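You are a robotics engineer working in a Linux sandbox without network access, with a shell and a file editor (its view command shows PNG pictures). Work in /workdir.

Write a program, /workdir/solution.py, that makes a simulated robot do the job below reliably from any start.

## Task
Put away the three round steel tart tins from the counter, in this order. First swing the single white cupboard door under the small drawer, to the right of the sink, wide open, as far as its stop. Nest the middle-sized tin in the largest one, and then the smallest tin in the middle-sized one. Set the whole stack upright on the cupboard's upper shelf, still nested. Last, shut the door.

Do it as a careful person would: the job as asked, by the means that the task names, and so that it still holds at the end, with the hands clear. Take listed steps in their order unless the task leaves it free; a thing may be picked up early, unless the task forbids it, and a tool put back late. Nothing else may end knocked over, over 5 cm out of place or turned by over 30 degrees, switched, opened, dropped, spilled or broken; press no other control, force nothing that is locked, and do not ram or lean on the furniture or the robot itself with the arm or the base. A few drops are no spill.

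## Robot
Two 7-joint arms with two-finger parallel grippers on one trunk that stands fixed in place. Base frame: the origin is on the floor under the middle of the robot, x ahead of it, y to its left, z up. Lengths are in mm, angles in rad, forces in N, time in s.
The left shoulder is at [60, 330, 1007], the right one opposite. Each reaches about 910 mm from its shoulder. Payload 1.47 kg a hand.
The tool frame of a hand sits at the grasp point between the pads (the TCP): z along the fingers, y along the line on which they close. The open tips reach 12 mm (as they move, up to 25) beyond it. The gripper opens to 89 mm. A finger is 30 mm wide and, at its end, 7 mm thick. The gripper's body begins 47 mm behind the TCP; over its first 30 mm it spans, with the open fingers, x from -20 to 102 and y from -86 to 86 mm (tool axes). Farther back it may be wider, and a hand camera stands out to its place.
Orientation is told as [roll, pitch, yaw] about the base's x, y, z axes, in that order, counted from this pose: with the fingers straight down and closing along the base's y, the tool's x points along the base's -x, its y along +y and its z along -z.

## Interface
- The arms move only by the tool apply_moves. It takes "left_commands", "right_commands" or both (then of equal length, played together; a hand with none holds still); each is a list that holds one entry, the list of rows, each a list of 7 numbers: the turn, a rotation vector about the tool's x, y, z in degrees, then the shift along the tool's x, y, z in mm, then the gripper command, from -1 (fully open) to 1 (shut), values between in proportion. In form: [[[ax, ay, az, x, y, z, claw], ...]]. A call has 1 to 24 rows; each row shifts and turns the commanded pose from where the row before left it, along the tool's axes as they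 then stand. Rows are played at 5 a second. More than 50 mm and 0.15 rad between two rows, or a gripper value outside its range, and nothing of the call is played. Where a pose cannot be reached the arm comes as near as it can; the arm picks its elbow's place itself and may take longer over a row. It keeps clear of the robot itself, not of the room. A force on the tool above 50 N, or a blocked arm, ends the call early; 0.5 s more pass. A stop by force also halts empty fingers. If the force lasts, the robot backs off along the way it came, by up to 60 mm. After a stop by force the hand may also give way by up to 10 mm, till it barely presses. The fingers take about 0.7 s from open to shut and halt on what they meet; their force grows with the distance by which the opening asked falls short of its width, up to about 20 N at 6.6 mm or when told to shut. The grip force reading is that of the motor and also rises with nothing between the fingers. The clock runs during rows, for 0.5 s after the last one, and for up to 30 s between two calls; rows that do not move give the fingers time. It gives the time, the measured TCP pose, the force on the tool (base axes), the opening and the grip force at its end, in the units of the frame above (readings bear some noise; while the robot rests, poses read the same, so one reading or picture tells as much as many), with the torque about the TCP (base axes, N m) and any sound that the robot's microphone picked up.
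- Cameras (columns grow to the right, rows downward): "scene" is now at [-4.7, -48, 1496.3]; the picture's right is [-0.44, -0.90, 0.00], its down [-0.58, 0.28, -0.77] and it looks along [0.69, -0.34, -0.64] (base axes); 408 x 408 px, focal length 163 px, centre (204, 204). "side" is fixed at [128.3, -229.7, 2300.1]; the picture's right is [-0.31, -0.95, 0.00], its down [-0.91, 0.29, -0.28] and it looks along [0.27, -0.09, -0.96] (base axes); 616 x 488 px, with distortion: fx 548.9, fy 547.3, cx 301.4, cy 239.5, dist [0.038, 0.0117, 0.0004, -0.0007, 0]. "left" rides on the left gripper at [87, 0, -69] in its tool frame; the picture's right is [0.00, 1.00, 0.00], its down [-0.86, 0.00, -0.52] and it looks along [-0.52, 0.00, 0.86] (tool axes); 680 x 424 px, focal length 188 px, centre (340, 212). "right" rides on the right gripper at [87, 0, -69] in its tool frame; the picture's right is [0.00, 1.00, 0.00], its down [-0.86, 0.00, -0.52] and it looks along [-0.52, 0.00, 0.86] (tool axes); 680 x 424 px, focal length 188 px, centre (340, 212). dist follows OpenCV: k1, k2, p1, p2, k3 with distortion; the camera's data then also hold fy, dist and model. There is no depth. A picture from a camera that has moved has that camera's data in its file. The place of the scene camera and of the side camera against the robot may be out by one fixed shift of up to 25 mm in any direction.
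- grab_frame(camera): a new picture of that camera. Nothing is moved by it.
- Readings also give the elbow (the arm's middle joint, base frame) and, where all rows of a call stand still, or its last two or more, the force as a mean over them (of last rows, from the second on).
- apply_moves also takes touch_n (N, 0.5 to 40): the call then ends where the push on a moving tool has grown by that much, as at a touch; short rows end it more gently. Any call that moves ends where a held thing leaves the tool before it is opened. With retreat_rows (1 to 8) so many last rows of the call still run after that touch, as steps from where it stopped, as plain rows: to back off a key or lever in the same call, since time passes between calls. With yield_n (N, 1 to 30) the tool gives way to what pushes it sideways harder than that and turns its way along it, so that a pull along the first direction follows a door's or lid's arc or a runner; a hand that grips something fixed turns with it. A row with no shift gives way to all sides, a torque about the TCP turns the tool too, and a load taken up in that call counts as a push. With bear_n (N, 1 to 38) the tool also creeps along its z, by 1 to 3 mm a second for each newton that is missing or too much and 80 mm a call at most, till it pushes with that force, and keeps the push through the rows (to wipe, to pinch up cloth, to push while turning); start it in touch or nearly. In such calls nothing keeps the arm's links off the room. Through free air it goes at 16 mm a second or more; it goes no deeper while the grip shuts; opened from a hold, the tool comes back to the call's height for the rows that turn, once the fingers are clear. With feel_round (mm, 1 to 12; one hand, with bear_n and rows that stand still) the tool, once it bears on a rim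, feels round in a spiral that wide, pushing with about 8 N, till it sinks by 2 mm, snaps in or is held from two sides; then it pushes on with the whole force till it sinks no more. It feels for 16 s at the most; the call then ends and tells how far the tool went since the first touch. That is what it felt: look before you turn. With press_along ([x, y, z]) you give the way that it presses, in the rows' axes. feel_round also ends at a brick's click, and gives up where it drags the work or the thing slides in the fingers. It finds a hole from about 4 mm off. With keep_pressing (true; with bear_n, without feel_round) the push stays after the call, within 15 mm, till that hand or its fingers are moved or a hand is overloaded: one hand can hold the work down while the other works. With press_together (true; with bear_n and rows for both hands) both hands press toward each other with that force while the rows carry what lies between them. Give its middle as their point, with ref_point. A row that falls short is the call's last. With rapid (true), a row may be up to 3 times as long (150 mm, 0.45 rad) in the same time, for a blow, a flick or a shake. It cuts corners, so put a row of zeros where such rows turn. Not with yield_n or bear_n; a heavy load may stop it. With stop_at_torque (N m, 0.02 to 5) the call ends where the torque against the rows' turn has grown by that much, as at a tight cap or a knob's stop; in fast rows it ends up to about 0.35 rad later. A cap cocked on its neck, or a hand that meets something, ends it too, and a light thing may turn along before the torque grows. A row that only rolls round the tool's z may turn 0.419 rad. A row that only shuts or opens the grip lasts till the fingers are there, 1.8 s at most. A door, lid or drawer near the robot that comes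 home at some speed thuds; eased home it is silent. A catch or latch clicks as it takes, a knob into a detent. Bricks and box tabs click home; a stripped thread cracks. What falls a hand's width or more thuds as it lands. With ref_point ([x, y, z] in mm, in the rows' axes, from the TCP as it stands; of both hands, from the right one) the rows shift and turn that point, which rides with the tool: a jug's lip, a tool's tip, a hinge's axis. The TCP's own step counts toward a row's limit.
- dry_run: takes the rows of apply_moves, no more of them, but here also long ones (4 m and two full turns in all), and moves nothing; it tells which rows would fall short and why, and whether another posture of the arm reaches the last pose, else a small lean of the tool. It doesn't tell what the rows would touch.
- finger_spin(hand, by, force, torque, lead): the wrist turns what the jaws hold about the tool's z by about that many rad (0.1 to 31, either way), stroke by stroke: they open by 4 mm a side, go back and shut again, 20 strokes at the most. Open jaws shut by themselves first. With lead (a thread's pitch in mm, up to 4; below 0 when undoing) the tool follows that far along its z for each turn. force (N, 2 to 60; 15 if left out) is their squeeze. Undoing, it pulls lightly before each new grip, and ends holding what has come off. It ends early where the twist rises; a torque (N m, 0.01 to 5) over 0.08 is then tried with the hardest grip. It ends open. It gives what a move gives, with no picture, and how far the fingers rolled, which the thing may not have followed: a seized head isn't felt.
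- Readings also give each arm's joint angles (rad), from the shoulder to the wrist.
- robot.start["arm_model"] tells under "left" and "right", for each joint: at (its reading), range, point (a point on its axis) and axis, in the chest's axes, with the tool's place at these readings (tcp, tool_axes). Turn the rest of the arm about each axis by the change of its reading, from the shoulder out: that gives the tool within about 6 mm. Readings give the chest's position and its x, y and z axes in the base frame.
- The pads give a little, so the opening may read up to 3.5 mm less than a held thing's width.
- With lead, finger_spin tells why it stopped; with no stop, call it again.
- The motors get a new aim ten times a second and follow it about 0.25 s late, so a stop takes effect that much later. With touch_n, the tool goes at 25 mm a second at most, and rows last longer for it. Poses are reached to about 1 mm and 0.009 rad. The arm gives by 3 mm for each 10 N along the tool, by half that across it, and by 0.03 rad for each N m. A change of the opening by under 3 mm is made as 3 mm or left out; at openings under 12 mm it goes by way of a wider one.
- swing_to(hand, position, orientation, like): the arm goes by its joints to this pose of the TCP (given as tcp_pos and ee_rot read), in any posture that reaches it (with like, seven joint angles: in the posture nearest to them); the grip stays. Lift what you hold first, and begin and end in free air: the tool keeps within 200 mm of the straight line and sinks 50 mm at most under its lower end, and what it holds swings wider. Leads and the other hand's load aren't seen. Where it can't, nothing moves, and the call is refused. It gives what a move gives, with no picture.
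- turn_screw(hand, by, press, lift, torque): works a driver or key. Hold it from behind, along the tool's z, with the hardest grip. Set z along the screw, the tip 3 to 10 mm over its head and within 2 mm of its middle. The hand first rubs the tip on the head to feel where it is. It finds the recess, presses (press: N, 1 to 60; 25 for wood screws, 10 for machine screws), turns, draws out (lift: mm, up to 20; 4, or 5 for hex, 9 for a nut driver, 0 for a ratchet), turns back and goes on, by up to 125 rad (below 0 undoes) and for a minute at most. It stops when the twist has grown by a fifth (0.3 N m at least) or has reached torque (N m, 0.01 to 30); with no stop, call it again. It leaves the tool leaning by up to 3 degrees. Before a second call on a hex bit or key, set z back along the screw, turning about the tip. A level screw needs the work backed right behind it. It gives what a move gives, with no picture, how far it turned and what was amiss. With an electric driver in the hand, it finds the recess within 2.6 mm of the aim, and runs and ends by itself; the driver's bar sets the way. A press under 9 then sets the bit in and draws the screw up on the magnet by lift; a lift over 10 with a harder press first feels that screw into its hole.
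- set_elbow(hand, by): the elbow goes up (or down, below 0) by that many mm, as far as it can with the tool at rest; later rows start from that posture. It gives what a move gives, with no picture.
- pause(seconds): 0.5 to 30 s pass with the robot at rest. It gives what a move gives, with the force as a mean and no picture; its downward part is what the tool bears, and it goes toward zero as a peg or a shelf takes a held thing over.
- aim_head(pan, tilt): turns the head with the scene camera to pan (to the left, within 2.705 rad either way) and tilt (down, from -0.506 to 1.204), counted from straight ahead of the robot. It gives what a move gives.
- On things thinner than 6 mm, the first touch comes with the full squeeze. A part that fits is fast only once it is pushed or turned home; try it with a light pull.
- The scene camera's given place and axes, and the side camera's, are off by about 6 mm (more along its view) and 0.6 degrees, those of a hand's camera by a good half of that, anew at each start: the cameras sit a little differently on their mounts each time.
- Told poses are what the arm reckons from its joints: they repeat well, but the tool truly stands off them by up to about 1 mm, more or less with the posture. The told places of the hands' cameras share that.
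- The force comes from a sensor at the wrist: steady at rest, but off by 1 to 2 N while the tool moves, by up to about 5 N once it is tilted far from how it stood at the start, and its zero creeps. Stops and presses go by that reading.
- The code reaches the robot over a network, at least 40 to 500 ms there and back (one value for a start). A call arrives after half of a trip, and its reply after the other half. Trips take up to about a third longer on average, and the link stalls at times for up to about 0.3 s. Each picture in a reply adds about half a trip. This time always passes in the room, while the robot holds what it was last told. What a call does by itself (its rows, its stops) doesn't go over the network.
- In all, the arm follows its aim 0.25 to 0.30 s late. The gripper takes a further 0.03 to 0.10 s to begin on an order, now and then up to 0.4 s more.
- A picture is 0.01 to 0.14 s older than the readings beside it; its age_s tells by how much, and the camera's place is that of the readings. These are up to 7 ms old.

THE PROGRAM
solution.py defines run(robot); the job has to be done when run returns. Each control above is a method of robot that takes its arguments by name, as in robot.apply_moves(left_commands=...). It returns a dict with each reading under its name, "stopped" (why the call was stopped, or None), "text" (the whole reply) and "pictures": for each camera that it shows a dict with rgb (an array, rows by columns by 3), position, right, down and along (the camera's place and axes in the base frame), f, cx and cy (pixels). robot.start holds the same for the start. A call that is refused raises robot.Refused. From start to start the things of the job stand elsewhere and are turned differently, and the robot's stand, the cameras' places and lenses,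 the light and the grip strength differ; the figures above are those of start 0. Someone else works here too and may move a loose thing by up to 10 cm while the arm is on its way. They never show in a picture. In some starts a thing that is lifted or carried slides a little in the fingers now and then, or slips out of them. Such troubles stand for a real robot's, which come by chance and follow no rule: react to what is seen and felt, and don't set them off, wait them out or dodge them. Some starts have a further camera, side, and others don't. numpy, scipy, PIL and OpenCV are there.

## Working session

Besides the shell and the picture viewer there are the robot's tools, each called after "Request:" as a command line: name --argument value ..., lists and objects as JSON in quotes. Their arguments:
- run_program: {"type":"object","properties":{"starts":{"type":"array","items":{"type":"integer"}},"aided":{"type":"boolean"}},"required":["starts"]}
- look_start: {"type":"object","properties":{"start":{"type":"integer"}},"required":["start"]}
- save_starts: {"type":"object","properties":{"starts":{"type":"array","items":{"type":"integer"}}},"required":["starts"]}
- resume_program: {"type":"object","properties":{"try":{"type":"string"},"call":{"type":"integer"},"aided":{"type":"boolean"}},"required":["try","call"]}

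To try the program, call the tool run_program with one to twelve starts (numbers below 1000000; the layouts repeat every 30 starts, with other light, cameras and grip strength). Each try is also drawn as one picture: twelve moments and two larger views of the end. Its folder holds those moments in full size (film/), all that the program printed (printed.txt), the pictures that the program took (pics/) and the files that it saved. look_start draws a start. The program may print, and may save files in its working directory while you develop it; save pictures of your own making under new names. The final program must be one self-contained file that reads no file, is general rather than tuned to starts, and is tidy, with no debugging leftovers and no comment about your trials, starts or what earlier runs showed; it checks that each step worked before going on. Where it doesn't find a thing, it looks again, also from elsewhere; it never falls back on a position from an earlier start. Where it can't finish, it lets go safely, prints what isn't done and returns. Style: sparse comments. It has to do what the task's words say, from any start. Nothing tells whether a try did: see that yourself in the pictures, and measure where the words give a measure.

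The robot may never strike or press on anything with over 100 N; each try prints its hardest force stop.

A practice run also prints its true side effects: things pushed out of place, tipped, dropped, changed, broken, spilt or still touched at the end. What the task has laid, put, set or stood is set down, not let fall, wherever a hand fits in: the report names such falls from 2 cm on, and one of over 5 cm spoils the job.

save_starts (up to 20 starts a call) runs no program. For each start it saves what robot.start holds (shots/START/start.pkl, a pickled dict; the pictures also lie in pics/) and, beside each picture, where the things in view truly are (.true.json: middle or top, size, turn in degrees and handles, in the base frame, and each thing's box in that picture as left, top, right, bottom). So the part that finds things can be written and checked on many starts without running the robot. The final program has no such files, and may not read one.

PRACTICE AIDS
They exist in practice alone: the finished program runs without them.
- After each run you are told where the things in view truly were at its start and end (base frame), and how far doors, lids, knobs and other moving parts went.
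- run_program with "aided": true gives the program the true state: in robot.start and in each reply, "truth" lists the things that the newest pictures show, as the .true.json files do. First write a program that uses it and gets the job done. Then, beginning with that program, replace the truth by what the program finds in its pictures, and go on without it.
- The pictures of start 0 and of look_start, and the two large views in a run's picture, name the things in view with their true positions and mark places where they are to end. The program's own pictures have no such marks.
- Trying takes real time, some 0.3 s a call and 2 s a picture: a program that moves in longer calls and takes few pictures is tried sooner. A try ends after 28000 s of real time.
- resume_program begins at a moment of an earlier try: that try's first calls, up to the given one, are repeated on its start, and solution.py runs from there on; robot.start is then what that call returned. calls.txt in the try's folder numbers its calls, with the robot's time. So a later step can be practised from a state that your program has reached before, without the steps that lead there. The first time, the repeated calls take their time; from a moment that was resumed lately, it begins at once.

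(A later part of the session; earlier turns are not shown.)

```bash
cd /workdir && ls -la . src dev && cat src/a_head.py src/b_plan.py
```

```text
.:
total 52
drwxr-xr-x  9 agent agent 4096 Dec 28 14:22 .
drwxr-xr-x 22 root  root  4096 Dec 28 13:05 ..
drwxr-xr-x  2 agent agent 4096 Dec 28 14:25 dev
drwxr-xr-x  2 agent agent 4096 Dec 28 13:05 pics
-rwxr-xr-x  1 agent agent   88 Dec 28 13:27 py
drwxr-xr-x  6 agent agent 4096 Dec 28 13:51 runs
drwxr-xr-x 40 agent agent 4096 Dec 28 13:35 shots
-rw-r--r--  1 agent agent 5064 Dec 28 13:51 solution.py
drwxr-xr-x  2 agent agent 4096 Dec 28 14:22 src
drwxr-xr-x  3 agent agent 4096 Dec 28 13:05 start0
drwxr-xr-x  2 agent agent 4096 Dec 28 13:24 view

dev:
total 34668
drwxr-xr-x 2 agent agent     4096 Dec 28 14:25 .
drwxr-xr-x 9 agent agent     4096 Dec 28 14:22 ..
-rw-r--r-- 1 agent agent     2871 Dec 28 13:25 base.py
-rw-r--r-- 1 agent agent      307 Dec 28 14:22 build.py
-rw-r--r-- 1 agent agent     3203 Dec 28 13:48 carve.py
-rw-r--r-- 1 agent agent    23556 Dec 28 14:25 core.py
-rw-r--r-- 1 agent agent     1412 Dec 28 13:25 e1.py
-rw-r--r-- 1 agent agent     2148 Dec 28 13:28 e2.py
-rw-r--r-- 1 agent agent     1322 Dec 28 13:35 e3.py
-rw-r--r-- 1 agent agent     1549 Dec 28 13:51 e4.py
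-rw-r--r-- 1 agent agent     1301 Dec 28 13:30 grid.py
-rw-r--r-- 1 agent agent      644 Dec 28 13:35 kin0.py
-rw-r--r-- 1 agent agent     2314 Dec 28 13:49 model0.py
-rw-r--r-- 1 agent agent      765 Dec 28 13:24 mont.py
-rw-r--r-- 1 agent agent     2068 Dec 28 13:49 reach.py
-rw-r--r-- 1 agent agent     1379 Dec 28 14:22 t_plan.py
-rw-r--r-- 1 agent agent      733 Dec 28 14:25 t_stow.py
-rw-r--r-- 1 agent agent     1571 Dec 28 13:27 util.py
-rw-r--r-- 1 agent agent 35401505 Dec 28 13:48 vox.pkl

src:
total 36
drwxr-xr-x 2 agent agent  4096 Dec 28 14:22 .
drwxr-xr-x 9 agent agent  4096 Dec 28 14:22 ..
-rw-r--r-- 1 agent agent  2499 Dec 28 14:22 a_head.py
-rw-r--r-- 1 agent agent 14794 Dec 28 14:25 b_plan.py
-rw-r--r-- 1 agent agent  6263 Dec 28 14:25 c_moves.py
"""Open the cupboard, nest the three tart tins, shelve the stack, shut the cupboard.

Lengths are in mm. All planning is done in the cupboard's frame, which is found from the
pictures: origin on the floor under the door's hinge, x into the cupboard, y from the hinge
towards the knob, z up.
"""
from collections import namedtuple

import cv2
import numpy as np
from scipy import ndimage, optimize
from scipy.sparse.csgraph import dijkstra
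from scipy.spatial.transform import Rotation

HANDS = ('left', 'right')
UP = np.array([0.0, 0.0, 1.0])

# The furniture's measures.
COUNTER_Z, COUNTER_FRONT, COUNTER_END = 915.0, -42.0, -38.0
SINK_FRONT, SINK_END = 32.0, 448.0
SHELF_Z, SHELF_FRONT = 420.0, 38.0
DOOR_THICK, DOOR_WIDE, DOOR_TOP, DOOR_STOP = 17.0, 388.0, 701.0, np.radians(105)
KNOB, KNOB_WIDE = np.array([-23.0, 360.0, 660.0]), 32.0
FURNITURE = {
    'counter': (COUNTER_FRONT, 610, COUNTER_END, 2500, 872, COUNTER_Z),
    'shelf': (SHELF_FRONT, 610, 0, 392, 400, SHELF_Z),
    'drawer': (0, 610, -20, 400, 695, 880),
    'drawer knob': (-34, 0, 178, 214, 760, 796),
    'sink unit': (0, 610, 392, 2500, 0, 880),
    'sink knobs': (-36, 0, 730, 850, 640, 685),
    'end panel': (17, 610, -20, 0, 0, 880),
    'brush': (325, 425, 150, 400, 915, 955),
    'glasses': (440, 610, 60, 2500, 915, 1230),
    'tap': (310, 610, 720, 860, 915, 1330),
    'stove': (-90, 610, 1150, 2500, 0, 1020),
    'wall cupboards': (255, 610, -10, 2500, 1370, 2400),
    'wall': (600, 900, -2000, 2500, 0, 2400),
    'bins': (-2000, 900, -2000, -860, 0, 2400),
    'chairs': (-3000, -1200, -2000, 2500, 0, 1000),
}
DOOR = {
    'door': (0, DOOR_THICK, 0, DOOR_WIDE, 125, DOOR_TOP),
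    'knob': (-32, 0, 344, 376, 644, 676),
}
TINS = {'large': 34.0, 'middle': 28.0, 'small': 22.0}
TIN_HIGH = 22.0


class Trouble(Exception):
    pass


def turn(axis, angle):
    angle = np.asarray(angle, float)
    i, j = (axis + 1) % 3, (axis + 2) % 3
    R = np.zeros(angle.shape + (3, 3))
    R[..., axis, axis] = 1
    R[..., i, i] = R[..., j, j] = np.cos(angle)
    R[..., j, i] = np.sin(angle)
    R[..., i, j] = -np.sin(angle)
    return R


def apply(R, v):
    return (R @ np.asarray(v, float)[..., None])[..., 0]


def vec(*parts):
    return np.stack(np.broadcast_arrays(*parts), -1).astype(float)


def pointing(heading, tilt):
    """Tool axes with the fingers `tilt` from straight down, leaning along `heading`, camera on top."""
    return turn(2, heading) @ turn(1, -np.asarray(tilt)) @ np.diag([1.0, -1.0, -1.0])


# ---------------------------------------------------------------- the arms and their room

LINKS = [(0, 0, 0), (0, -1, 0), (0, 1, 293), (52.5, 1, 0), (77.5, 1, 342.5), (0, 1, 0), (76, -1, 97)]
FLANGE_TO_TCP = 150.0
SHOULDER = {'left': np.array([60.0, 330, 1007]), 'right': np.array([60.0, -330, 1007])}
JOINT_SIGN = {'left': np.array([-1.0, 1, -1, -1, -1, 1, -1]), 'right': np.array([1.0, 1, 1, -1, 1, 1, 1])}
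JOINT_ZERO = np.array([0, 0, 0, np.pi, 0, 0, 0])
JOINT_LOW = np.array([-3.05, -2.02, -3.05, -0.05, -3.05, -1.65, -3.05])
JOINT_HIGH = np.array([3.05, 2.06, 3.05, 3.15, 3.05, 3.10, 3.05])
JOINT_SPARE = np.array([0.15, 0.05, 0.15, 0.12, 0.15, 0.15, 0.15])
JOINT_WEIGHT = np.array([1.0, 1.0, 0.8, 0.8, 0.5, 0.5, 0.3])
STRETCHED = 0.4
FULL_OPEN, FINGER_HALF = 89.0, 15.0
CAMERA = np.array([87.0, 0, -69])
BODY = [(-150, 162, -458, 458, 680, 740), (-145, -85, -30, 30, 740, 1500), (-110, 50, -90, 90, 1420, 1580),
        (-80, 80, -80, 80, 0, 700), (10, 110, 280, 380, 740, 1055), (10, 110, -380, -280, 740, 1055)]

# Balls that cover an arm: link, middle in the link's frame, radius.
ARM_BALLS = [
    (1, 0, 0, 85, 52), (1, 0, -55, 85, 48), (1, 0, -110, 82, 50), (1, 0, -115, 35, 50), (1, 0, -160, 0, 50),
    (2, 0, 0, -70, 48), (2, 20, 0, -30, 48), (2, 52, 15, 0, 50), (2, 52, -28, 0, 50), (2, 52, -70, 0, 50),
    (3, 0, 0, 70, 50), (3, 40, -40, 72, 48), (3, 77, -85, 70, 48), (3, 77, -88, 35, 46), (3, 77, -90, 0, 46),
    (3, 77, -125, 0, 46), (3, 77, -160, 0, 46),
    (4, 0, 0, -150, 46), (4, 0, 8, -115, 45), (4, 0, 18, -78, 46), (4, 0, 48, -62, 42), (4, 0, 15, -40, 44),
    (4, 0, 52, -10, 46), (4, 0, 18, 0, 46), (4, 0, -18, 0, 46),
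    (5, 40, 0, 6, 48), (5, 76, 0, 0, 45), (5, 76, 35, 0, 44), (5, 76, 70, 0, 42),
    (6, 0, 0, 5, 41), (6, 0, 20, 42, 40), (6, 0, -20, 42, 40), (6, -20, 0, 58, 34), (6, 0, 28, 76, 32),
    (6, 0, -28, 76, 32), (6, 88, 0, 74, 22), (6, 58, 0, 54, 16)]
FOREARM, WRIST, FINGERS = 11, 22, len(ARM_BALLS) + 4

Plan = namedtuple('Plan', 'hand u q P R cost slack')
Move = namedtuple('Move', 'path low high opening touch prefer anchor load', defaults=((), None, 0, None))


def tip_reach(opening):
    """How far the fingertips lie beyond the TCP."""
    return np.sqrt(55.0 ** 2 - (opening / 2 - 9.0) ** 2) - 30.0


def cover(opening, load=None):
    tip, half = FLANGE_TO_TCP + tip_reach(opening), opening / 2
    balls = ARM_BALLS + [(6, 0, s * (half + y), tip - z, r) for y, z, r in ((21, 70, 21), (10, 42, 17)) for s in (1, -1)]
    balls += [(6, x, s * (half + 3), tip - z, 8) for z in (22, 8) for x in (7, -7) for s in (1, -1)]
    if load:
        balls += [(6, 0, 0, tip - 10, load)]
    return np.array(balls, float)


def box_distance(points, boxes):
    boxes = np.asarray(boxes, np.float32)
    points = points.astype(np.float32)
    gaps = [np.abs(points[..., k, None] - (boxes[:, 2 * k] + boxes[:, 2 * k + 1]) / 2)
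            - (boxes[:, 2 * k + 1] - boxes[:, 2 * k]) / 2 for k in range(3)]
    outside = np.sqrt(sum(np.maximum(g, 0) ** 2 for g in gaps))
    return outside + np.minimum(np.maximum(np.maximum(gaps[0], gaps[1]), gaps[2]), 0)


def ball_distance(a, radius_a, b, radius_b):
    square = (a * a).sum(-1)[..., None] + (b * b).sum(-1)[..., None, :] - 2 * a @ np.swapaxes(b, -1, -2)
    return (np.sqrt(np.maximum(square, 0)) - radius_a[:, None] - radius_b).min((-1, -2))


class Room:
    """Where everything stands, and which arm motions are clear."""

    def __init__(self):
        self.origin, self.heading = np.zeros(3), 0.0
        self.door = 0.0
        self.tins = {}
        self.joints = {}
        self.random = np.random.default_rng(0)

    @property
    def axes(self):
        return turn(2, self.heading)

    def from_base(self, points):
        return (np.asarray(points, float) - self.origin) @ self.axes

    def to_base(self, points):
        return np.asarray(points, float) @ self.axes.T + self.origin

    def links(self, hand, q):
        angles = np.asarray(q, float) * JOINT_SIGN[hand] + JOINT_ZERO
        shape = angles.shape[:-1] + (3,)
        x, y, z = (np.broadcast_to(a, shape) for a in self.axes)
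        p = np.broadcast_to(self.from_base(SHOULDER[hand]), shape)
        places, frames = [], []
        for j, (offset, twist, length) in enumerate(LINKS):
            if twist:
                y, z = twist * z, -twist * y
            p = p + offset * x + length * z
            c, s = np.cos(angles[..., j, None]), np.sin(angles[..., j, None])
            x, y = c * x + s * y, c * y - s * x
            places.append(p)
            frames.append(np.stack([x, y, z], -1))
        return np.stack(places, -2), np.stack(frames, -3)

    def tool(self, hand, q):
        p, R = self.links(hand, q)
        return p[..., 6, :] + FLANGE_TO_TCP * R[..., 6, :, 2], R[..., 6, :, :]

    def solve(self, hand, q, P, R, steps):
        """Least joint motion towards a tool pose, as the robot's own controller makes it."""
        for _ in range(steps):
            p, frames = self.links(hand, q)
            tcp = p[..., 6, :] + FLANGE_TO_TCP * frames[..., 6, :, 2]
            spin = np.cross(frames[..., 6, :, :], R, axis=-2).sum(-1) / 2
            error = np.concatenate([(P - tcp) / 400, spin], -1)
            axes = frames[..., 2] * JOINT_SIGN[hand][:, None]
            Jt = np.concatenate([np.cross(axes, tcp[..., None, :] - p) / 400, axes], -1)
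            damping = (1e-5 + 0.05 * (error ** 2).sum(-1))[..., None, None] * np.eye(6)
            dq = (Jt @ np.linalg.solve(np.swapaxes(Jt, -1, -2) @ Jt + damping, error[..., None]))[..., 0]
            q = np.clip(q + dq / np.maximum(1, np.abs(dq).max(-1, keepdims=True) / 0.6), JOINT_LOW, JOINT_HIGH)
        return q

    def balls(self, hand, q, table):
        p, R = self.links(hand, q)
        link = table[:, 0].astype(int)
        return p[..., link, :] + (R[..., link, :, :] * table[:, None, 1:4]).sum(-1)

    def clearance(self, hand, q, opening, door=None, touch=(), load=None):
        """Spare room, in mm, to the furniture, the door, the tins and the robot itself.

        The fingers and their load may touch the things named in `touch`.
        """
        table = cover(opening, load)
        C, radius = self.balls(hand, q, table), table[:, 4]

        def spare(names, distance, margin):
            margins = np.full((len(table), len(names)), margin, np.float32) + radius[:, None].astype(np.float32)
            margins[FINGERS:, [n in touch for n in names]] = -1000
            return (distance - margins).min((-1, -2))

        gaps = [spare(FURNITURE, box_distance(C, list(FURNITURE.values())), 7)]
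        gaps.append(spare(DOOR, box_distance(C @ turn(2, self.door if door is None else door), list(DOOR.values())), 7))
        if self.tins:
            feet = np.array(list(self.tins.values()))
            across = np.linalg.norm(C[..., None, :2] - feet[:, :2], axis=-1) - [TINS[n] for n in self.tins]
            above = C[..., None, 2] - feet[:, 2] - TIN_HIGH
            gaps.append(spare(self.tins, np.hypot(np.maximum(across, 0), np.maximum(above, 0)), 3))
        body = box_distance(self.to_base(C[..., FOREARM:, :]), BODY) - radius[FOREARM:, None]
        other, idle = HANDS[hand == 'left'], cover(FULL_OPEN)
        gaps.append(np.minimum(body.min((-1, -2)) - 25,
                               ball_distance(C, radius, self.balls(other, self.joints[other], idle), idle[:, 4]) - 40))
        gaps.append(ball_distance(C[..., WRIST:, :], radius[WRIST:], C[..., :5, :], radius[:5]) - 20)
        gaps.append(ball_distance(C[..., 35:36, :], radius[35:36], C[..., 15:20, :], radius[15:20]) - 10)
        return np.stack(gaps, -1)

    def seeds(self, hand, targets):
        n = len(targets)
        offset = self.to_base(targets) - SHOULDER[hand]
        q = self.random.uniform([-0.8, -0.6, -1.0, 0.7, -2.6, -1.0, -2.6], [0.8, 1.8, 1.0, 2.6, 2.6, 1.8, 2.6], (n, 7))
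        q[:, 0] += np.arctan2(offset[:, 1], offset[:, 0]) * JOINT_SIGN[hand][0]
        q[:n // 8] = self.joints[hand]
        return np.clip(q, JOINT_LOW, JOINT_HIGH)

    def judge(self, hand, move, u, seeds, anchor, steps, near=None):
        """Follow the paths of the choices `u` from the postures `seeds`, and rate them."""
        P, R, door = move.path(u)
        n, m = P.shape[:2]
        anchor %= m
        q = np.empty((n, m, 7))
        q[:, anchor] = self.solve(hand, seeds, P[:, anchor], R[:, anchor], steps)
        for k in [*range(anchor + 1, m), *range(anchor - 1, -1, -1)]:
            q[:, k] = self.solve(hand, q[:, k - np.sign(k - anchor)], P[:, k], R[:, k], 3)
        p, axes = self.tool(hand, q)
        miss = (np.linalg.norm(p - P, axis=-1) + 100 * np.linalg.norm(axes - R, axis=(-1, -2))).max(1)
        limits = np.minimum(q - JOINT_LOW, JOINT_HIGH - q) - JOINT_SPARE
        jump = np.abs(np.diff(q, axis=1)).max((1, 2), initial=0)
        slack = np.stack([200 * limits.min((1, 2)), 200 * (q[..., 3].min(1) - STRETCHED - 0.05), 200 * (0.45 - jump),
                          100 * (1.5 - np.abs(q[..., 2]).max(1)), np.where(miss < 1.5, 100, -miss)], -1)
        cost = (np.maximum(1 - slack / 35, 0) ** 2).sum(1) + (np.maximum(-slack, 0) / 5 + 5 * (slack < 0)).sum(1)
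        cost += 0.12 * np.linalg.norm((q[:, 0] - self.joints[hand]) * JOINT_WEIGHT, axis=1)
        if near is not None:
            cost += 0.4 * np.linalg.norm(q[:, -1] - near, axis=1)
        if move.prefer:
            cost += move.prefer(u)
        keep = np.argsort(cost)[:max(1, min(n, 2500 // m))]
        door = None if door is None else np.broadcast_to(door, (n, m))[keep]
        gaps = self.clearance(hand, q[keep], move.opening, door, move.touch, move.load).min(1)
        cost = cost[keep] + (2 * np.maximum(1 - gaps / 30, 0) ** 2 + np.maximum(-gaps, 0) / 5 + 5 * (gaps < 0)).sum(1)
        slack = np.minimum(slack[keep].min(1), gaps.min(1))
        return [Plan(hand, u[i], q[i], P[i], R[i], c, s) for i, c, s in zip(keep, cost, slack)]

    def search(self, hand, move, effort=1, near=None):
        """The best choice of a move's free values and of the arm's posture."""
        low, high = np.array(move.low, float), np.array(move.high, float)
        u = self.random.uniform(low, high, (300 * effort, len(low)))
        plans = self.judge(hand, move, u, self.seeds(hand, move.path(u)[0][:, move.anchor]), move.anchor, 25, near)
        for spread in np.geomspace(0.2, 0.025, 3 + 3 * effort):
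            plans = sorted(plans, key=lambda p: p.cost)[:max(3, int(120 * spread))]
            if plans[0].slack < -250:
                break
            parents = [plans[i] for i in self.random.integers(len(plans), size=100)]
            u = np.array([p.u for p in parents])
            u = np.clip(u + spread * (high - low) * self.random.normal(size=u.shape) * (self.random.random(u.shape) < 0.6), low, high)
            q = np.array([p.q[move.anchor] for p in parents])
            plans += self.judge(hand, move, u, q + 2 * spread * self.random.normal(size=q.shape), move.anchor, 10, near)
        return min(plans, key=lambda p: p.cost)

    def best(self, move, hands=HANDS, effort=1):
        for effort in (effort, 2 * effort + 1):
            plans = [p for p in (self.search(hand, move, effort) for hand in hands) if p.slack >= 0]
            if plans:
                return min(plans, key=lambda p: p.cost)
        return None

    def redo(self, plan, move, first=0):
        """The same choices for a corrected move, from the arm's present posture at its pose `first`."""
        return self.judge(plan.hand, move, plan.u[None], self.joints[plan.hand][None], first, 10)[0]

    def level(self, hand, q, upright):
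        """The postures nearest to `q` in which the tool's direction `upright` points up, and the lean that is left."""
        P, R = self.tool(hand, q)
        up = R @ upright
        axis = np.cross(up, UP)
        axis *= (np.arccos(up[:, 2].clip(-1, 1)) / (np.linalg.norm(axis, axis=1) + 1e-9))[:, None]
        q = self.solve(hand, q, P, Rotation.from_rotvec(axis).as_matrix() @ R, 3)
        return q, np.arccos((self.tool(hand, q)[1] @ upright)[:, 2].clip(-1, 1))

    def route(self, hand, goal, opening, start=None, load=None, upright=None):
        """Postures that lead through free air to `goal`; a load is kept upright on the way."""
        ends = np.array([self.joints[hand] if start is None else start, goal])
        end_gaps = self.clearance(hand, ends, opening, load=load)

        def check(q, wanted):
            good = True
            if upright is not None and len(q):
                q, lean = self.level(hand, q, upright)
                good = lean < 0.08
            away = np.linalg.norm((q[:, None] - ends) * JOINT_WEIGHT, axis=-1)
            needed = np.minimum(wanted, (end_gaps - 3 + 30 * away[..., None]).min(1))
            good &= (self.clearance(hand, q, opening, load=load) >= needed).all(-1)
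            return q, good

        def leg(a, b, wanted):
            q, good = check(np.linspace(a, b, int(np.linalg.norm((b - a) * JOINT_WEIGHT) / 0.025) + 2), wanted)
            if not good.all() or np.abs(np.diff(q, axis=0)).max() > 0.15:
                return None
            steps = int(np.abs(np.diff(q, axis=0)).sum(0).max() / (0.8 if upright is None else 0.25)) + 1
            return list(q[np.linspace(0, len(q) - 1, steps + 1).round().astype(int)[1:-1]]) + [b]

        for wanted, count in ((25, 0), (25, 200), (15, 500), (5, 1000), (0, 2000)):
            middles = ends[0] + self.random.uniform(-0.1, 1.1, (count, 1)).clip(0, 1) * (ends[1] - ends[0])
            nodes = middles + self.random.normal(size=(count, 7)) * self.random.uniform(0.05, 0.7, (count, 1))
            nodes, good = check(nodes, wanted + 5)
            good &= ((nodes > JOINT_LOW + JOINT_SPARE) & (nodes < JOINT_HIGH - JOINT_SPARE)).all(1)
            nodes = np.vstack([ends, nodes[good & (nodes[:, 3] > STRETCHED + 0.1) & (np.abs(nodes[:, 2]) < 1.4)]])
            length = np.linalg.norm((nodes[:, None] - nodes) * JOINT_WEIGHT, axis=-1)
            graph, legs = length + 0.2, {}
            for attempt in range(150):
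                before = dijkstra(graph + graph ** 2 * attempt / 10, indices=0, return_predecessors=True)[1]
                if before[1] < 0:
                    break
                chain = [1]
                while chain[0]:
                    chain.insert(0, before[chain[0]])
                for a, b in zip(chain, chain[1:]):
                    if (a, b) not in legs:
                        legs[a, b] = leg(nodes[a], nodes[b], wanted)
                    if legs[a, b] is None:
                        graph[a, b] = graph[b, a] = 0
                        break
                else:
                    return [q for pair in zip(chain, chain[1:]) for q in legs[pair]]
        raise Trouble(f'the {hand} arm found no clear way')
```

```bash
cd /workdir && cat src/c_moves.py dev/t_stow.py dev/t_plan.py dev/base.py dev/build.py dev/util.py
```

```text
# ---------------------------------------------------------------- the moves of the job
# A move maps rows of free values to tool paths: places, axes and the door's angle along the way.

KNOB_OPENING, PULL_STEPS, SHOVE_STEPS = 62.0, 8, 12
HOVER, CARRY_HIGH = 60.0, 42.0


def between(keys, counts):
    """Points along straight legs through `keys`; each leg has its count of steps."""
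    keys = np.broadcast_arrays(*keys)
    legs = [a + (b - a) * (k + 1) / n for a, b, n in zip(keys, keys[1:], counts) for k in range(n)]
    return np.stack([keys[0]] + legs, 1)


def view_move(place, target):
    """Put the hand's camera near `place`, with `target` well in its picture."""
    def path(u):
        camera = place + u[:, :3]
        sight = target - camera
        elevation = np.arctan2(np.hypot(sight[:, 0], sight[:, 1]), -sight[:, 2])
        R = pointing(np.arctan2(sight[:, 1], sight[:, 0]), elevation + u[:, 3])
        return (camera - apply(R, CAMERA))[:, None], R[:, None], None
    return Move(path, [-60, -60, -30, 0.5], [60, 60, 30, 0.9], FULL_OPEN)


def pull_move(knob):
    """Come up to the knob, take it, draw the door part way open and back off."""
    def path(u):
        tilt, roll, angle = u.T
        R = turn(0, roll) @ pointing(0, tilt)
        corner = tip_reach(KNOB_WIDE) * R[:, 0, 2] + FINGER_HALF * np.abs(R[:, 0, 0])
        along = (corner + KNOB[0] + 4) / R[:, 0, 2]
        back = between([along + 75, along, along, along + 50], (3, PULL_STEPS, 2))
        door = between([0.0, 0.0, angle, angle], (3, PULL_STEPS, 2))
        swing = turn(2, door)
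        return apply(swing, knob - back[..., None] * R[:, None, :, 2]), swing @ R[:, None], door
    return Move(path, [0.75, -2.2, 0.7], [1.75, 2.2, 1.0], KNOB_OPENING, ('door', 'knob'),
                lambda u: 0.1 * u[:, 1] ** 2 + 0.5 * (1.0 - u[:, 2]))


def shove_point(R, radius, height, side, gap):
    """The TCP, in the door's frame, with the shut fingertips `gap` off its inner (1) or outer (-1) face."""
    tip = tip_reach(0) * R[..., 2]
    bulge = FINGER_HALF * np.abs(R[..., 0, 0]) + 7 * np.abs(R[..., 0, 1])
    return vec(DOOR_THICK * (side > 0) + side * (bulge + gap), radius, height) - tip


def shove_move(start, end):
    """Push the door from one angle to another with the shut fingertips."""
    side = 1 if end > start else -1
    counts = (2, 1, SHOVE_STEPS, 1, 2)

    def path(u):
        radius, height = u[:, 0, None], u[:, 1, None]
        first, last = u[:, 2:5], u[:, 2:5] + u[:, 5:8]
        lean, slant, roll = np.moveaxis(between([first] * 3 + [last] * 3, counts), -1, 0)
        R = turn(0, slant) @ pointing(np.pi * (side > 0), lean) @ turn(2, roll)
        door = between([[start]] * 3 + [[end]] * 3, counts)
        gap = between([[30.0], [30.0], [0.0], [0.0], [25.0], [25.0]], counts)
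        back = between([[70.0], [0.0], [0.0], [0.0], [0.0], [60.0]], counts)
        P = shove_point(R, radius, height, side, gap) - back[..., None] * R[..., 2]
        return apply(turn(2, door), P), turn(2, door) @ R, door
    return Move(path, [200, 580, 0.15, -1.3, -3.3, -1.2, -1.5, -2.2], [360, 678, 1.5, 1.3, 3.3, 1.2, 1.5, 2.2], 0.0,
                ('door',), lambda u: (360 - u[:, 0]) / 150 + 0.1 * (u[:, 5:] ** 2).sum(1)
                + 100 * np.maximum(0.15 - u[:, 2] - u[:, 5], 0))


def grip_offset(name, tilt, depth):
    """The middle of a tin's foot in the tool's axes, with the fingers' lowest corners `depth` under its rim."""
    ahead = np.maximum(FINGER_HALF * (1 - tilt / 0.8), -2)
    corner = np.array([-FINGER_HALF, 0, tip_reach(2 * TINS[name] - 2)])
    return corner + apply(np.swapaxes(pointing(0, tilt), -1, -2), vec(ahead, 0, depth - TIN_HIGH))


def holding(feet, heading, tilt, offset):
    R = pointing(heading, tilt[:, None])
    return feet - apply(R, offset[:, None]), R, None


def grip_opening(name):
    return min(FULL_OPEN, 2 * TINS[name] + 22)


NEST_DEPTH, STACK_DEPTH, SIGHT_BACK = 13.0, 18.5, 85.0
TRANSFER_COUNTS = (2, 1, 6, 2, 1, 2)


def transfer_move(name, source, target, touch, facing):
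    """Take a tin from above, bring it low over the counter to within sight of `target`, and on to it."""
    def path(u):
        tilt, first, last = u[:, 0], facing + u[:, 1], facing + u[:, 1] + u[:, 2]
        sight = target - SIGHT_BACK * vec(np.cos(last), np.sin(last), 0)
        lift = CARRY_HIGH * UP
        feet = between([source + HOVER * UP, source, source + lift, sight + lift, target + lift,
                        target + 10 * UP, target + HOVER * UP], TRANSFER_COUNTS)
        heading = between([first] * 3 + [last] * 4, TRANSFER_COUNTS)
        return holding(feet, heading, tilt, grip_offset(name, tilt, NEST_DEPTH))
    return Move(path, [0.2, -1.9, -1.0], [1.05, 1.9, 1.0], grip_opening(name), ('counter', name, *touch),
                lambda u: 4 * (u[:, 0] - 0.45) ** 2 + 0.2 * u[:, 2] ** 2)


def lift_move(source, tilt, facing):
    """Take the stack from above and lift it just clear of the counter."""
    def path(u):
        feet = between([source + HOVER * UP, source, source + 35 * UP], (2, 1))
        tilts = np.full(len(u), tilt)
        return holding(feet, facing + u, tilts, grip_offset('large', tilts, STACK_DEPTH))
    return Move(path, [-1.9], [1.9], FULL_OPEN, ('counter', *TINS), anchor=1)


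def shelve_move(tilts):
    """Bring the stack down on to the shelf; the way back is the same."""
    def path(u):
        tilt, heading, deep, across, out, side, high = u.T
        spot = vec(deep, across, SHELF_Z)
        feet = between([spot + vec(-out, side, high), spot + 14 * UP, spot], (3, 1))
        return holding(feet, heading[:, None], tilt, grip_offset('large', tilt, STACK_DEPTH))
    whole = SHELF_FRONT + TINS['large'] + 6
    return Move(path, [tilts[0], -0.9, SHELF_FRONT + 20, 75, 60, -60, 25], [tilts[1], 0.9, 130, 320, 110, 60, 90],
                FULL_OPEN, ('shelf',),
                lambda u: np.maximum(whole - u[:, 2], 0) / 3 + np.maximum(115 - u[:, 2], 0) / 40 + 2 * (u[:, 0] - 0.75) ** 2,
                -1, TINS['large'] + 2)


def rest_postures(hand):
    """Folded postures over the arm's own shoulder, turned away from the other arm."""
    return np.array([[-away, -0.45, 0, 2.35, 0, 1.2, 0] for away in (0.5, 0.9, 1.3, 1.7, 2.1, 2.5)])


from t_plan import *
for s in map(int,sys.argv[1:]):
    r=mk(s); r.door=DOOR_STOP; src=r.tins['large']; r.tins={}
    t=time.time(); p=r.best(shelve_move((0.45,1.1)),effort=3); print(s,'shelve',show(p),p.q[-1].round(2),'%.1fs'%(time.time()-t))
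    t=time.time(); l=r.search(p.hand,lift_move(src[None],p.u[0],-r.heading),near=p.q[0]); print('   lift',show(l),'%.1fs'%(time.time()-t))
    if l.slack<0: continue
    t=time.time()
    try:
        w=r.route(p.hand,p.q[0],68,start=l.q[-1],load=36,upright=l.R[-1].T@UP); w=np.array(w)
        print('   route',len(w),'%.1fs'%(time.time()-t),r.clearance(p.hand,w,68,load=36).min(1).round().astype(int).tolist(),flush=True)
    except Trouble as e: print('   ',e,'%.1fs'%(time.time()-t))
import sys,time
from util import frame,truth,start,np
from core import *
def mk(s):
    r=Room(); r.origin,r.heading=frame(s); d=start(s)
    T=sorted([t for t in truth(s) if 'tart' in t['name']],key=lambda t:-t['size'][0])
    r.tins={n:r.from_base(t['centre'])-11*UP for n,t in zip(TINS,T)}
    r.joints={h:np.array(d[h+'_joint angles']) for h in HANDS}
    for h in HANDS:
        Q=rest_postures(h); r.joints[h]=Q[2]
    return r
def show(p): return 'None' if p is None else '%s c%.1f s%.0f u%s'%(p.hand[0],p.cost,p.slack,p.u.round(2).tolist())
if __name__=='__main__':
  for s in map(int,sys.argv[1:]):
    r=mk(s); print('== start',s,r.from_base([0,0,0]).round(),np.degrees(r.heading))
    t=time.time(); p=r.best(pull_move(KNOB)); print(' pull',show(p),'%.1fs'%(time.time()-t))
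    a=p.u[2] if p else .8
    t=time.time(); p=r.best(shove_move(a,DOOR_STOP)); print(' open',show(p),'%.1fs'%(time.time()-t))
    t=time.time(); p=r.best(shove_move(DOOR_STOP,0)); print(' shut',show(p),'%.1fs'%(time.time()-t))
    r.door=DOOR_STOP
    for n in ('middle','small'):
        t=time.time(); p=r.best(transfer_move(n,r.tins[n][None],r.tins['large'][None],('large',),-r.heading)); print(' '+n,show(p),'%.1fs'%(time.time()-t)); del r.tins[n]
    t=time.time(); p=r.best(stow_move(r.tins['large'][None],-r.heading),effort=2); print(' stow',show(p),'%.1fs'%(time.time()-t),flush=True)
import numpy as np, cv2, pickle
from scipy.spatial.transform import Rotation as Rot
np.set_printoptions(precision=2, suppress=True, linewidth=160)
R0 = np.diag([-1.0, 1.0, -1.0])
def rpy_to_R(a): return Rot.from_euler('xyz', a).as_matrix() @ R0
def R_to_rpy(R): return Rot.from_matrix(R @ R0).as_euler('xyz')
def Rz(a): return Rot.from_euler('z', a).as_matrix()
def tool_R(head, tilt, flip=False):
    """fingers point along heading `head`, `tilt` from straight down; camera on the far/top side unless flip"""
    R = Rz(head) @ Rot.from_euler('y', -tilt).as_matrix() @ np.diag([1.0, -1.0, -1.0])
    return R @ Rz(np.pi) if flip else R
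class Arm:
    def __init__(s, robot, hand):
        s.r, s.h = robot, hand
        s.last = robot.start; s.claw = -1.0
    def take(s, rep):
        s.last = rep; return rep
    @property
    def p(s): return np.array(s.last[s.h + '_tcp_pos'], float)
    @property
    def R(s): return rpy_to_R(s.last[s.h + '_ee_rot'])
    @property
    def q(s): return np.array(s.last[s.h + '_joint angles'], float)
    def rows(s, poses, step=40, turn=0.13):
        p, R = s.p, s.R; out = []
        for P, Q in poses:
            rv = Rot.from_matrix(R.T @ Q).as_rotvec()
            n = max(1, int(np.ceil(max(np.linalg.norm(P - p) / step, np.linalg.norm(rv) / turn))))
            d = (P - p) / n; dR = Rot.from_rotvec(rv / n).as_matrix()
            for i in range(n):
                out.append([*np.degrees(rv / n), *(R.T @ d), s.claw]); R = R @ dR
            p = np.array(P, float)
        return [[float(v) for v in r] for r in out]
    def play(s, rows, **kw):
        for i in range(0, len(rows), 24):
            rep = s.take(s.r.apply_moves(**{s.h + '_commands': [rows[i:i + 24]]}, **kw))
            if rep['stopped']: print('STOP', rep['stopped']); break
        return rep
    def go(s, P, Q=None, step=40, turn=0.13, **kw):
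        return s.play(s.rows([(np.array(P, float), s.R if Q is None else Q)], step, turn), **kw)
    def grip(s, c):
        s.claw = c; return s.play([[0, 0, 0, 0, 0, 0, float(c)]])
    def swing(s, P, Q, like=None):
        kw = {} if like is None else {'like': [float(v) for v in like]}
        return s.take(s.r.swing_to(hand=s.h, position=[float(v) for v in P], orientation=[float(v) for v in R_to_rpy(Q)], **kw))
    def say(s, tag):
        l = s.last; h = s.h
        print(tag, 't', l['time_s'], 'p', s.p, 'rot', l[h + '_ee_rot'], 'F', l[h + '_ft_force'], 'M', l[h + '_moment'], 'op', l[h + '_opening'], 'gf', l[h + '_gripper_force'], 'q', s.q, 'el', l[h + '_elbow'])
def door_frame(truth):
    d = [t for t in truth if 'door' in t['name']][0]
    p = np.array(d['pivot']); h = np.array(d['handles'][0])
    th = np.arctan2(h[1] - p[1], h[0] - p[0]) - np.arctan2(360, -23) - np.radians(d['now'])
    th = np.round(th / np.radians(45)) * np.radians(45)
    return np.array([p[0], p[1], 0.0]), th
import sys,glob
parts=sorted(glob.glob('/workdir/src/*.py'))
txt=''.join(open(p).read() for p in parts)
open('/workdir/dev/core.py','w').write(txt)
extra=''.join('\n\n'+open('/workdir/dev/'+a).read() for a in sys.argv[1:] if a!='-')
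if '-' not in sys.argv: open('/workdir/solution.py','w').write(txt+extra)
import json,cv2,numpy as np,pickle,glob,sys
sys.path.insert(0,'/workdir/dev')
from mont import mont
from base import *
def loadpic(f):
    d=json.load(open(f[:-4]+'.json'))
    for k in ('position','right','down','along'): d[k]=np.array(d[k])
    if 'dist' in d: d['dist']=np.array(d['dist'])
    d['rgb']=cv2.imread(f)[:,:,::-1].copy(); return d
def proj(c,P):
    d=np.asarray(P,float)-c['position']; z=d@c['along']; x=d@c['right']/z; y=d@c['down']/z
    if 'dist' in c:
        k1,k2,p1,p2,k3=c['dist']; r=x*x+y*y; g=1+k1*r+k2*r*r+k3*r**3
        x,y=x*g+2*p1*x*y+p2*(r+2*x*x),y*g+p1*(r+2*y*y)+2*p2*x*y
    return np.stack([c['cx']+c['f']*x,c['cy']+c.get('fy',c['f'])*y],-1),z
def ray(c,u,v):
    r=c['along']+c['right']*(u-c['cx'])/c['f']+c['down']*(v-c['cy'])/c['f']; return r/np.linalg.norm(r)
def ortho(c,O,U,V,nu,nv):
    """image[v,u] = world O+u*U+v*V"""
    u,v=np.meshgrid(np.arange(nu),np.arange(nv))
    P=np.asarray(O,float)+u[...,None]*np.asarray(U,float)+v[...,None]*np.asarray(V,float)
    px,z=proj(c,P); px[z<=1]=-100
    return cv2.remap(c['rgb'],(px[...,0]-.5).astype('f4'),(px[...,1]-.5).astype('f4'),cv2.INTER_CUBIC)
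def truth(s):
    th={}
    for f in glob.glob(f'/workdir/shots/{s}/pics/*.true.json'):
        for t in json.load(open(f))['things']: th[(t['name'],tuple(t['centre']))]=t
    return list(th.values())
def frame(s):
    return door_frame([t for t in truth(s) if t['name']!='right sink cabinet door'])
def start(s): return pickle.load(open(f'/workdir/shots/{s}/start.pkl','rb'))
def bgr(i): return np.ascontiguousarray(i[:,:,::-1])
```

```bash
cd /workdir && export OMP_NUM_THREADS=1 && sed -i 's/        n, m = P.shape\[:2\]/        n, m = P.shape[:2]\n        R = np.broadcast_to(R, (n, m, 3, 3))/' src/b_plan.py && ./py dev/build.py - && cd dev && (timeout 500 ../py t_stow.py 0 2 3 6 7 13 1 22 > /tmp/a.txt 2>&1 & timeout 500 ../py t_stow.py 17 18 19 24 27 28 29 > /tmp/b.txt 2>&1; wait); cat /tmp/a.txt /tmp/b.txt; cat ../py
```

```text
python3.13: can't open file '/workdir/t_stow.py': [Errno 2] No such file or directory
python3.13: can't open file '/workdir/t_stow.py': [Errno 2] No such file or directory
#!/bin/bash
cd /workdir; PYTHONPATH=/workdir/dev:/workdir:$PYTHONPATH exec python3 "$@"
```

```bash
cd /workdir && export OMP_NUM_THREADS=1 && (timeout 500 ./py dev/t_stow.py 0 2 3 6 7 13 1 22 > /tmp/a.txt 2>&1 & timeout 500 ./py dev/t_stow.py 17 18 19 24 27 28 29 > /tmp/b.txt 2>&1; wait); cat /tmp/a.txt /tmp/b.txt
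```

```text
0 shelve r c0.3 s26 u[0.76, 0.09, 116.01, 183.38, 88.35, -32.04, 60.04] [-0.54  1.77  0.35  1.35 -0.33 -0.57 -0.47] 1.4s
   lift r c0.8 s26 u[0.32] 0.2s
    the right arm found no clear way 3.8s
2 shelve l c0.3 s26 u[0.76, -0.03, 115.54, 226.06, 101.85, 41.81, 75.77] [-0.41  1.84  0.38  1.1  -0.16 -0.45 -0.5 ] 1.1s
   lift l c0.9 s26 u[0.12] 0.2s
   route 19 0.6s [52, 100, 57, 46, 74, 118, 154, 121, 74, 72, 86, 72, 65, 65, 72, 36, 44, 50, 27]
3 shelve l c1.2 s25 u[0.67, -0.13, 87.5, 267.57, 79.88, -17.89, 47.09] [ 0.37  1.88 -0.26  0.82  0.01 -0.2   0.4 ] 1.1s
   lift l c0.8 s28 u[0.07] 0.2s
    the left arm found no clear way 3.9s
6 shelve r c0.6 s25 u[0.74, 0.15, 109.76, 124.29, 75.85, 38.78, 71.78] [ 0.37  1.88  0.11  0.85  0.56 -0.39 -0.45] 1.2s
   lift r c0.9 s26 u[0.35] 0.2s
    the right arm found no clear way 3.9s
7 shelve l c0.5 s25 u[0.79, -0.43, 114.91, 256.43, 87.43, -56.14, 54.34] [ 0.51  1.84 -0.    1.02  1.14 -0.64 -0.36] 1.2s
   lift l c1.0 s25 u[0.83] 0.2s
   route 10 0.2s [20, 75, 75, 75, 75, 61, 75, 76, 42, 33]
13 shelve l c0.4 s26 u[0.76, -0.16, 116.01, 266.48, 96.35, -14.5, 38.35] [ 0.15  1.83  0.12  1.03  0.1  -0.49 -0.21] 1.2s
   lift l c0.9 s26 u[-0.26] 0.2s
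    the left arm found no clear way 4.0s
1 shelve r c0.3 s26 u[0.76, 0.1, 115.09, 205.79, 78.31, -41.66, 75.21] [-0.76  1.75  0.43  1.55 -0.36 -0.63 -0.7 ] 1.2s
   lift r c0.8 s26 u[-0.05] 0.2s
    the right arm found no clear way 3.6s
22 shelve r c0.4 s26 u[0.76, 0.06, 115.65, 132.63, 96.85, 22.43, 73.65] [ 0.16  1.83  0.16  1.02  0.33 -0.5  -0.35] 1.2s
   lift r c0.9 s26 u[0.31] 0.2s
   route 14 0.2s [33, 64, 61, 64, 31, 50, 99, 74, 52, 38, 30, 56, 31, 29]
17 shelve r c2.0 s17 u[0.92, -0.13, 78.0, 114.3, 79.03, 44.41, 82.47] [ 0.53  1.83 -0.42  0.81 -0.89  0.68  2.33] 1.3s
   lift r c1.0 s21 u[-1.5] 0.2s
   route 13 0.7s [27, 48, 122, 154, 184, 162, 40, 111, 152, 158, 103, 46, 22]
18 shelve r c0.9 s17 u[1.05, 0.04, 115.39, 190.54, 105.19, 48.14, 67.39] [ 0.69  1.77 -0.53  1.1  -1.22  0.57  2.71] 1.3s
   lift r c1.4 s14 u[-1.17] 0.2s
   route 9 0.2s [39, 116, 113, 154, 145, 111, 92, 32, 41]
19 shelve r c2.4 s16 u[1.01, -0.05, 77.91, 122.14, 60.49, 13.08, 25.0] [ 0.32  1.93  0.25  0.58 -2.41  0.55  2.44] 1.2s
   lift r c1.3 s19 u[0.17] 0.2s
   route 11 1.1s [43, 47, 135, 110, 142, 142, 106, 58, 52, 27, 8]
24 shelve r c1.3 s18 u[1.02, -0.14, 103.66, 117.0, 85.81, 35.42, 54.45] [ 0.75  1.82 -0.44  0.92 -0.85  0.8   2.48] 1.1s
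   lift r c1.3 s16 u[-1.65] 0.2s
   route 12 0.6s [90, 92, 108, 58, 43, 102, 83, 89, 62, 81, 48, 36]
27 shelve r c0.4 s26 u[0.76, 0.07, 115.05, 193.95, 91.86, 56.38, 70.28] [ 0.13  1.8  -0.42  1.4   1.69 -0.34  0.03] 0.9s
   lift r c1.0 s26 u[-0.23] 0.2s
   route 9 0.1s [34, 99, 199, 204, 177, 119, 136, 48, 32]
28 shelve l c1.2 s25 u[0.67, -0.13, 87.5, 267.57, 79.88, -17.89, 47.09] [ 0.37  1.88 -0.26  0.82  0.01 -0.2   0.4 ] 1.1s
   lift l c1.0 s28 u[-0.25] 0.2s
    the left arm found no clear way 3.1s
29 shelve r c0.6 s25 u[0.74, 0.15, 109.76, 124.29, 75.85, 38.78, 71.78] [ 0.37  1.88  0.11  0.85  0.56 -0.39 -0.45] 1.1s
   lift r c0.9 s26 u[0.99] 0.2s
   route 10 0.1s [48, 78, 116, 119, 102, 99, 37, 63, 49, 31]
```

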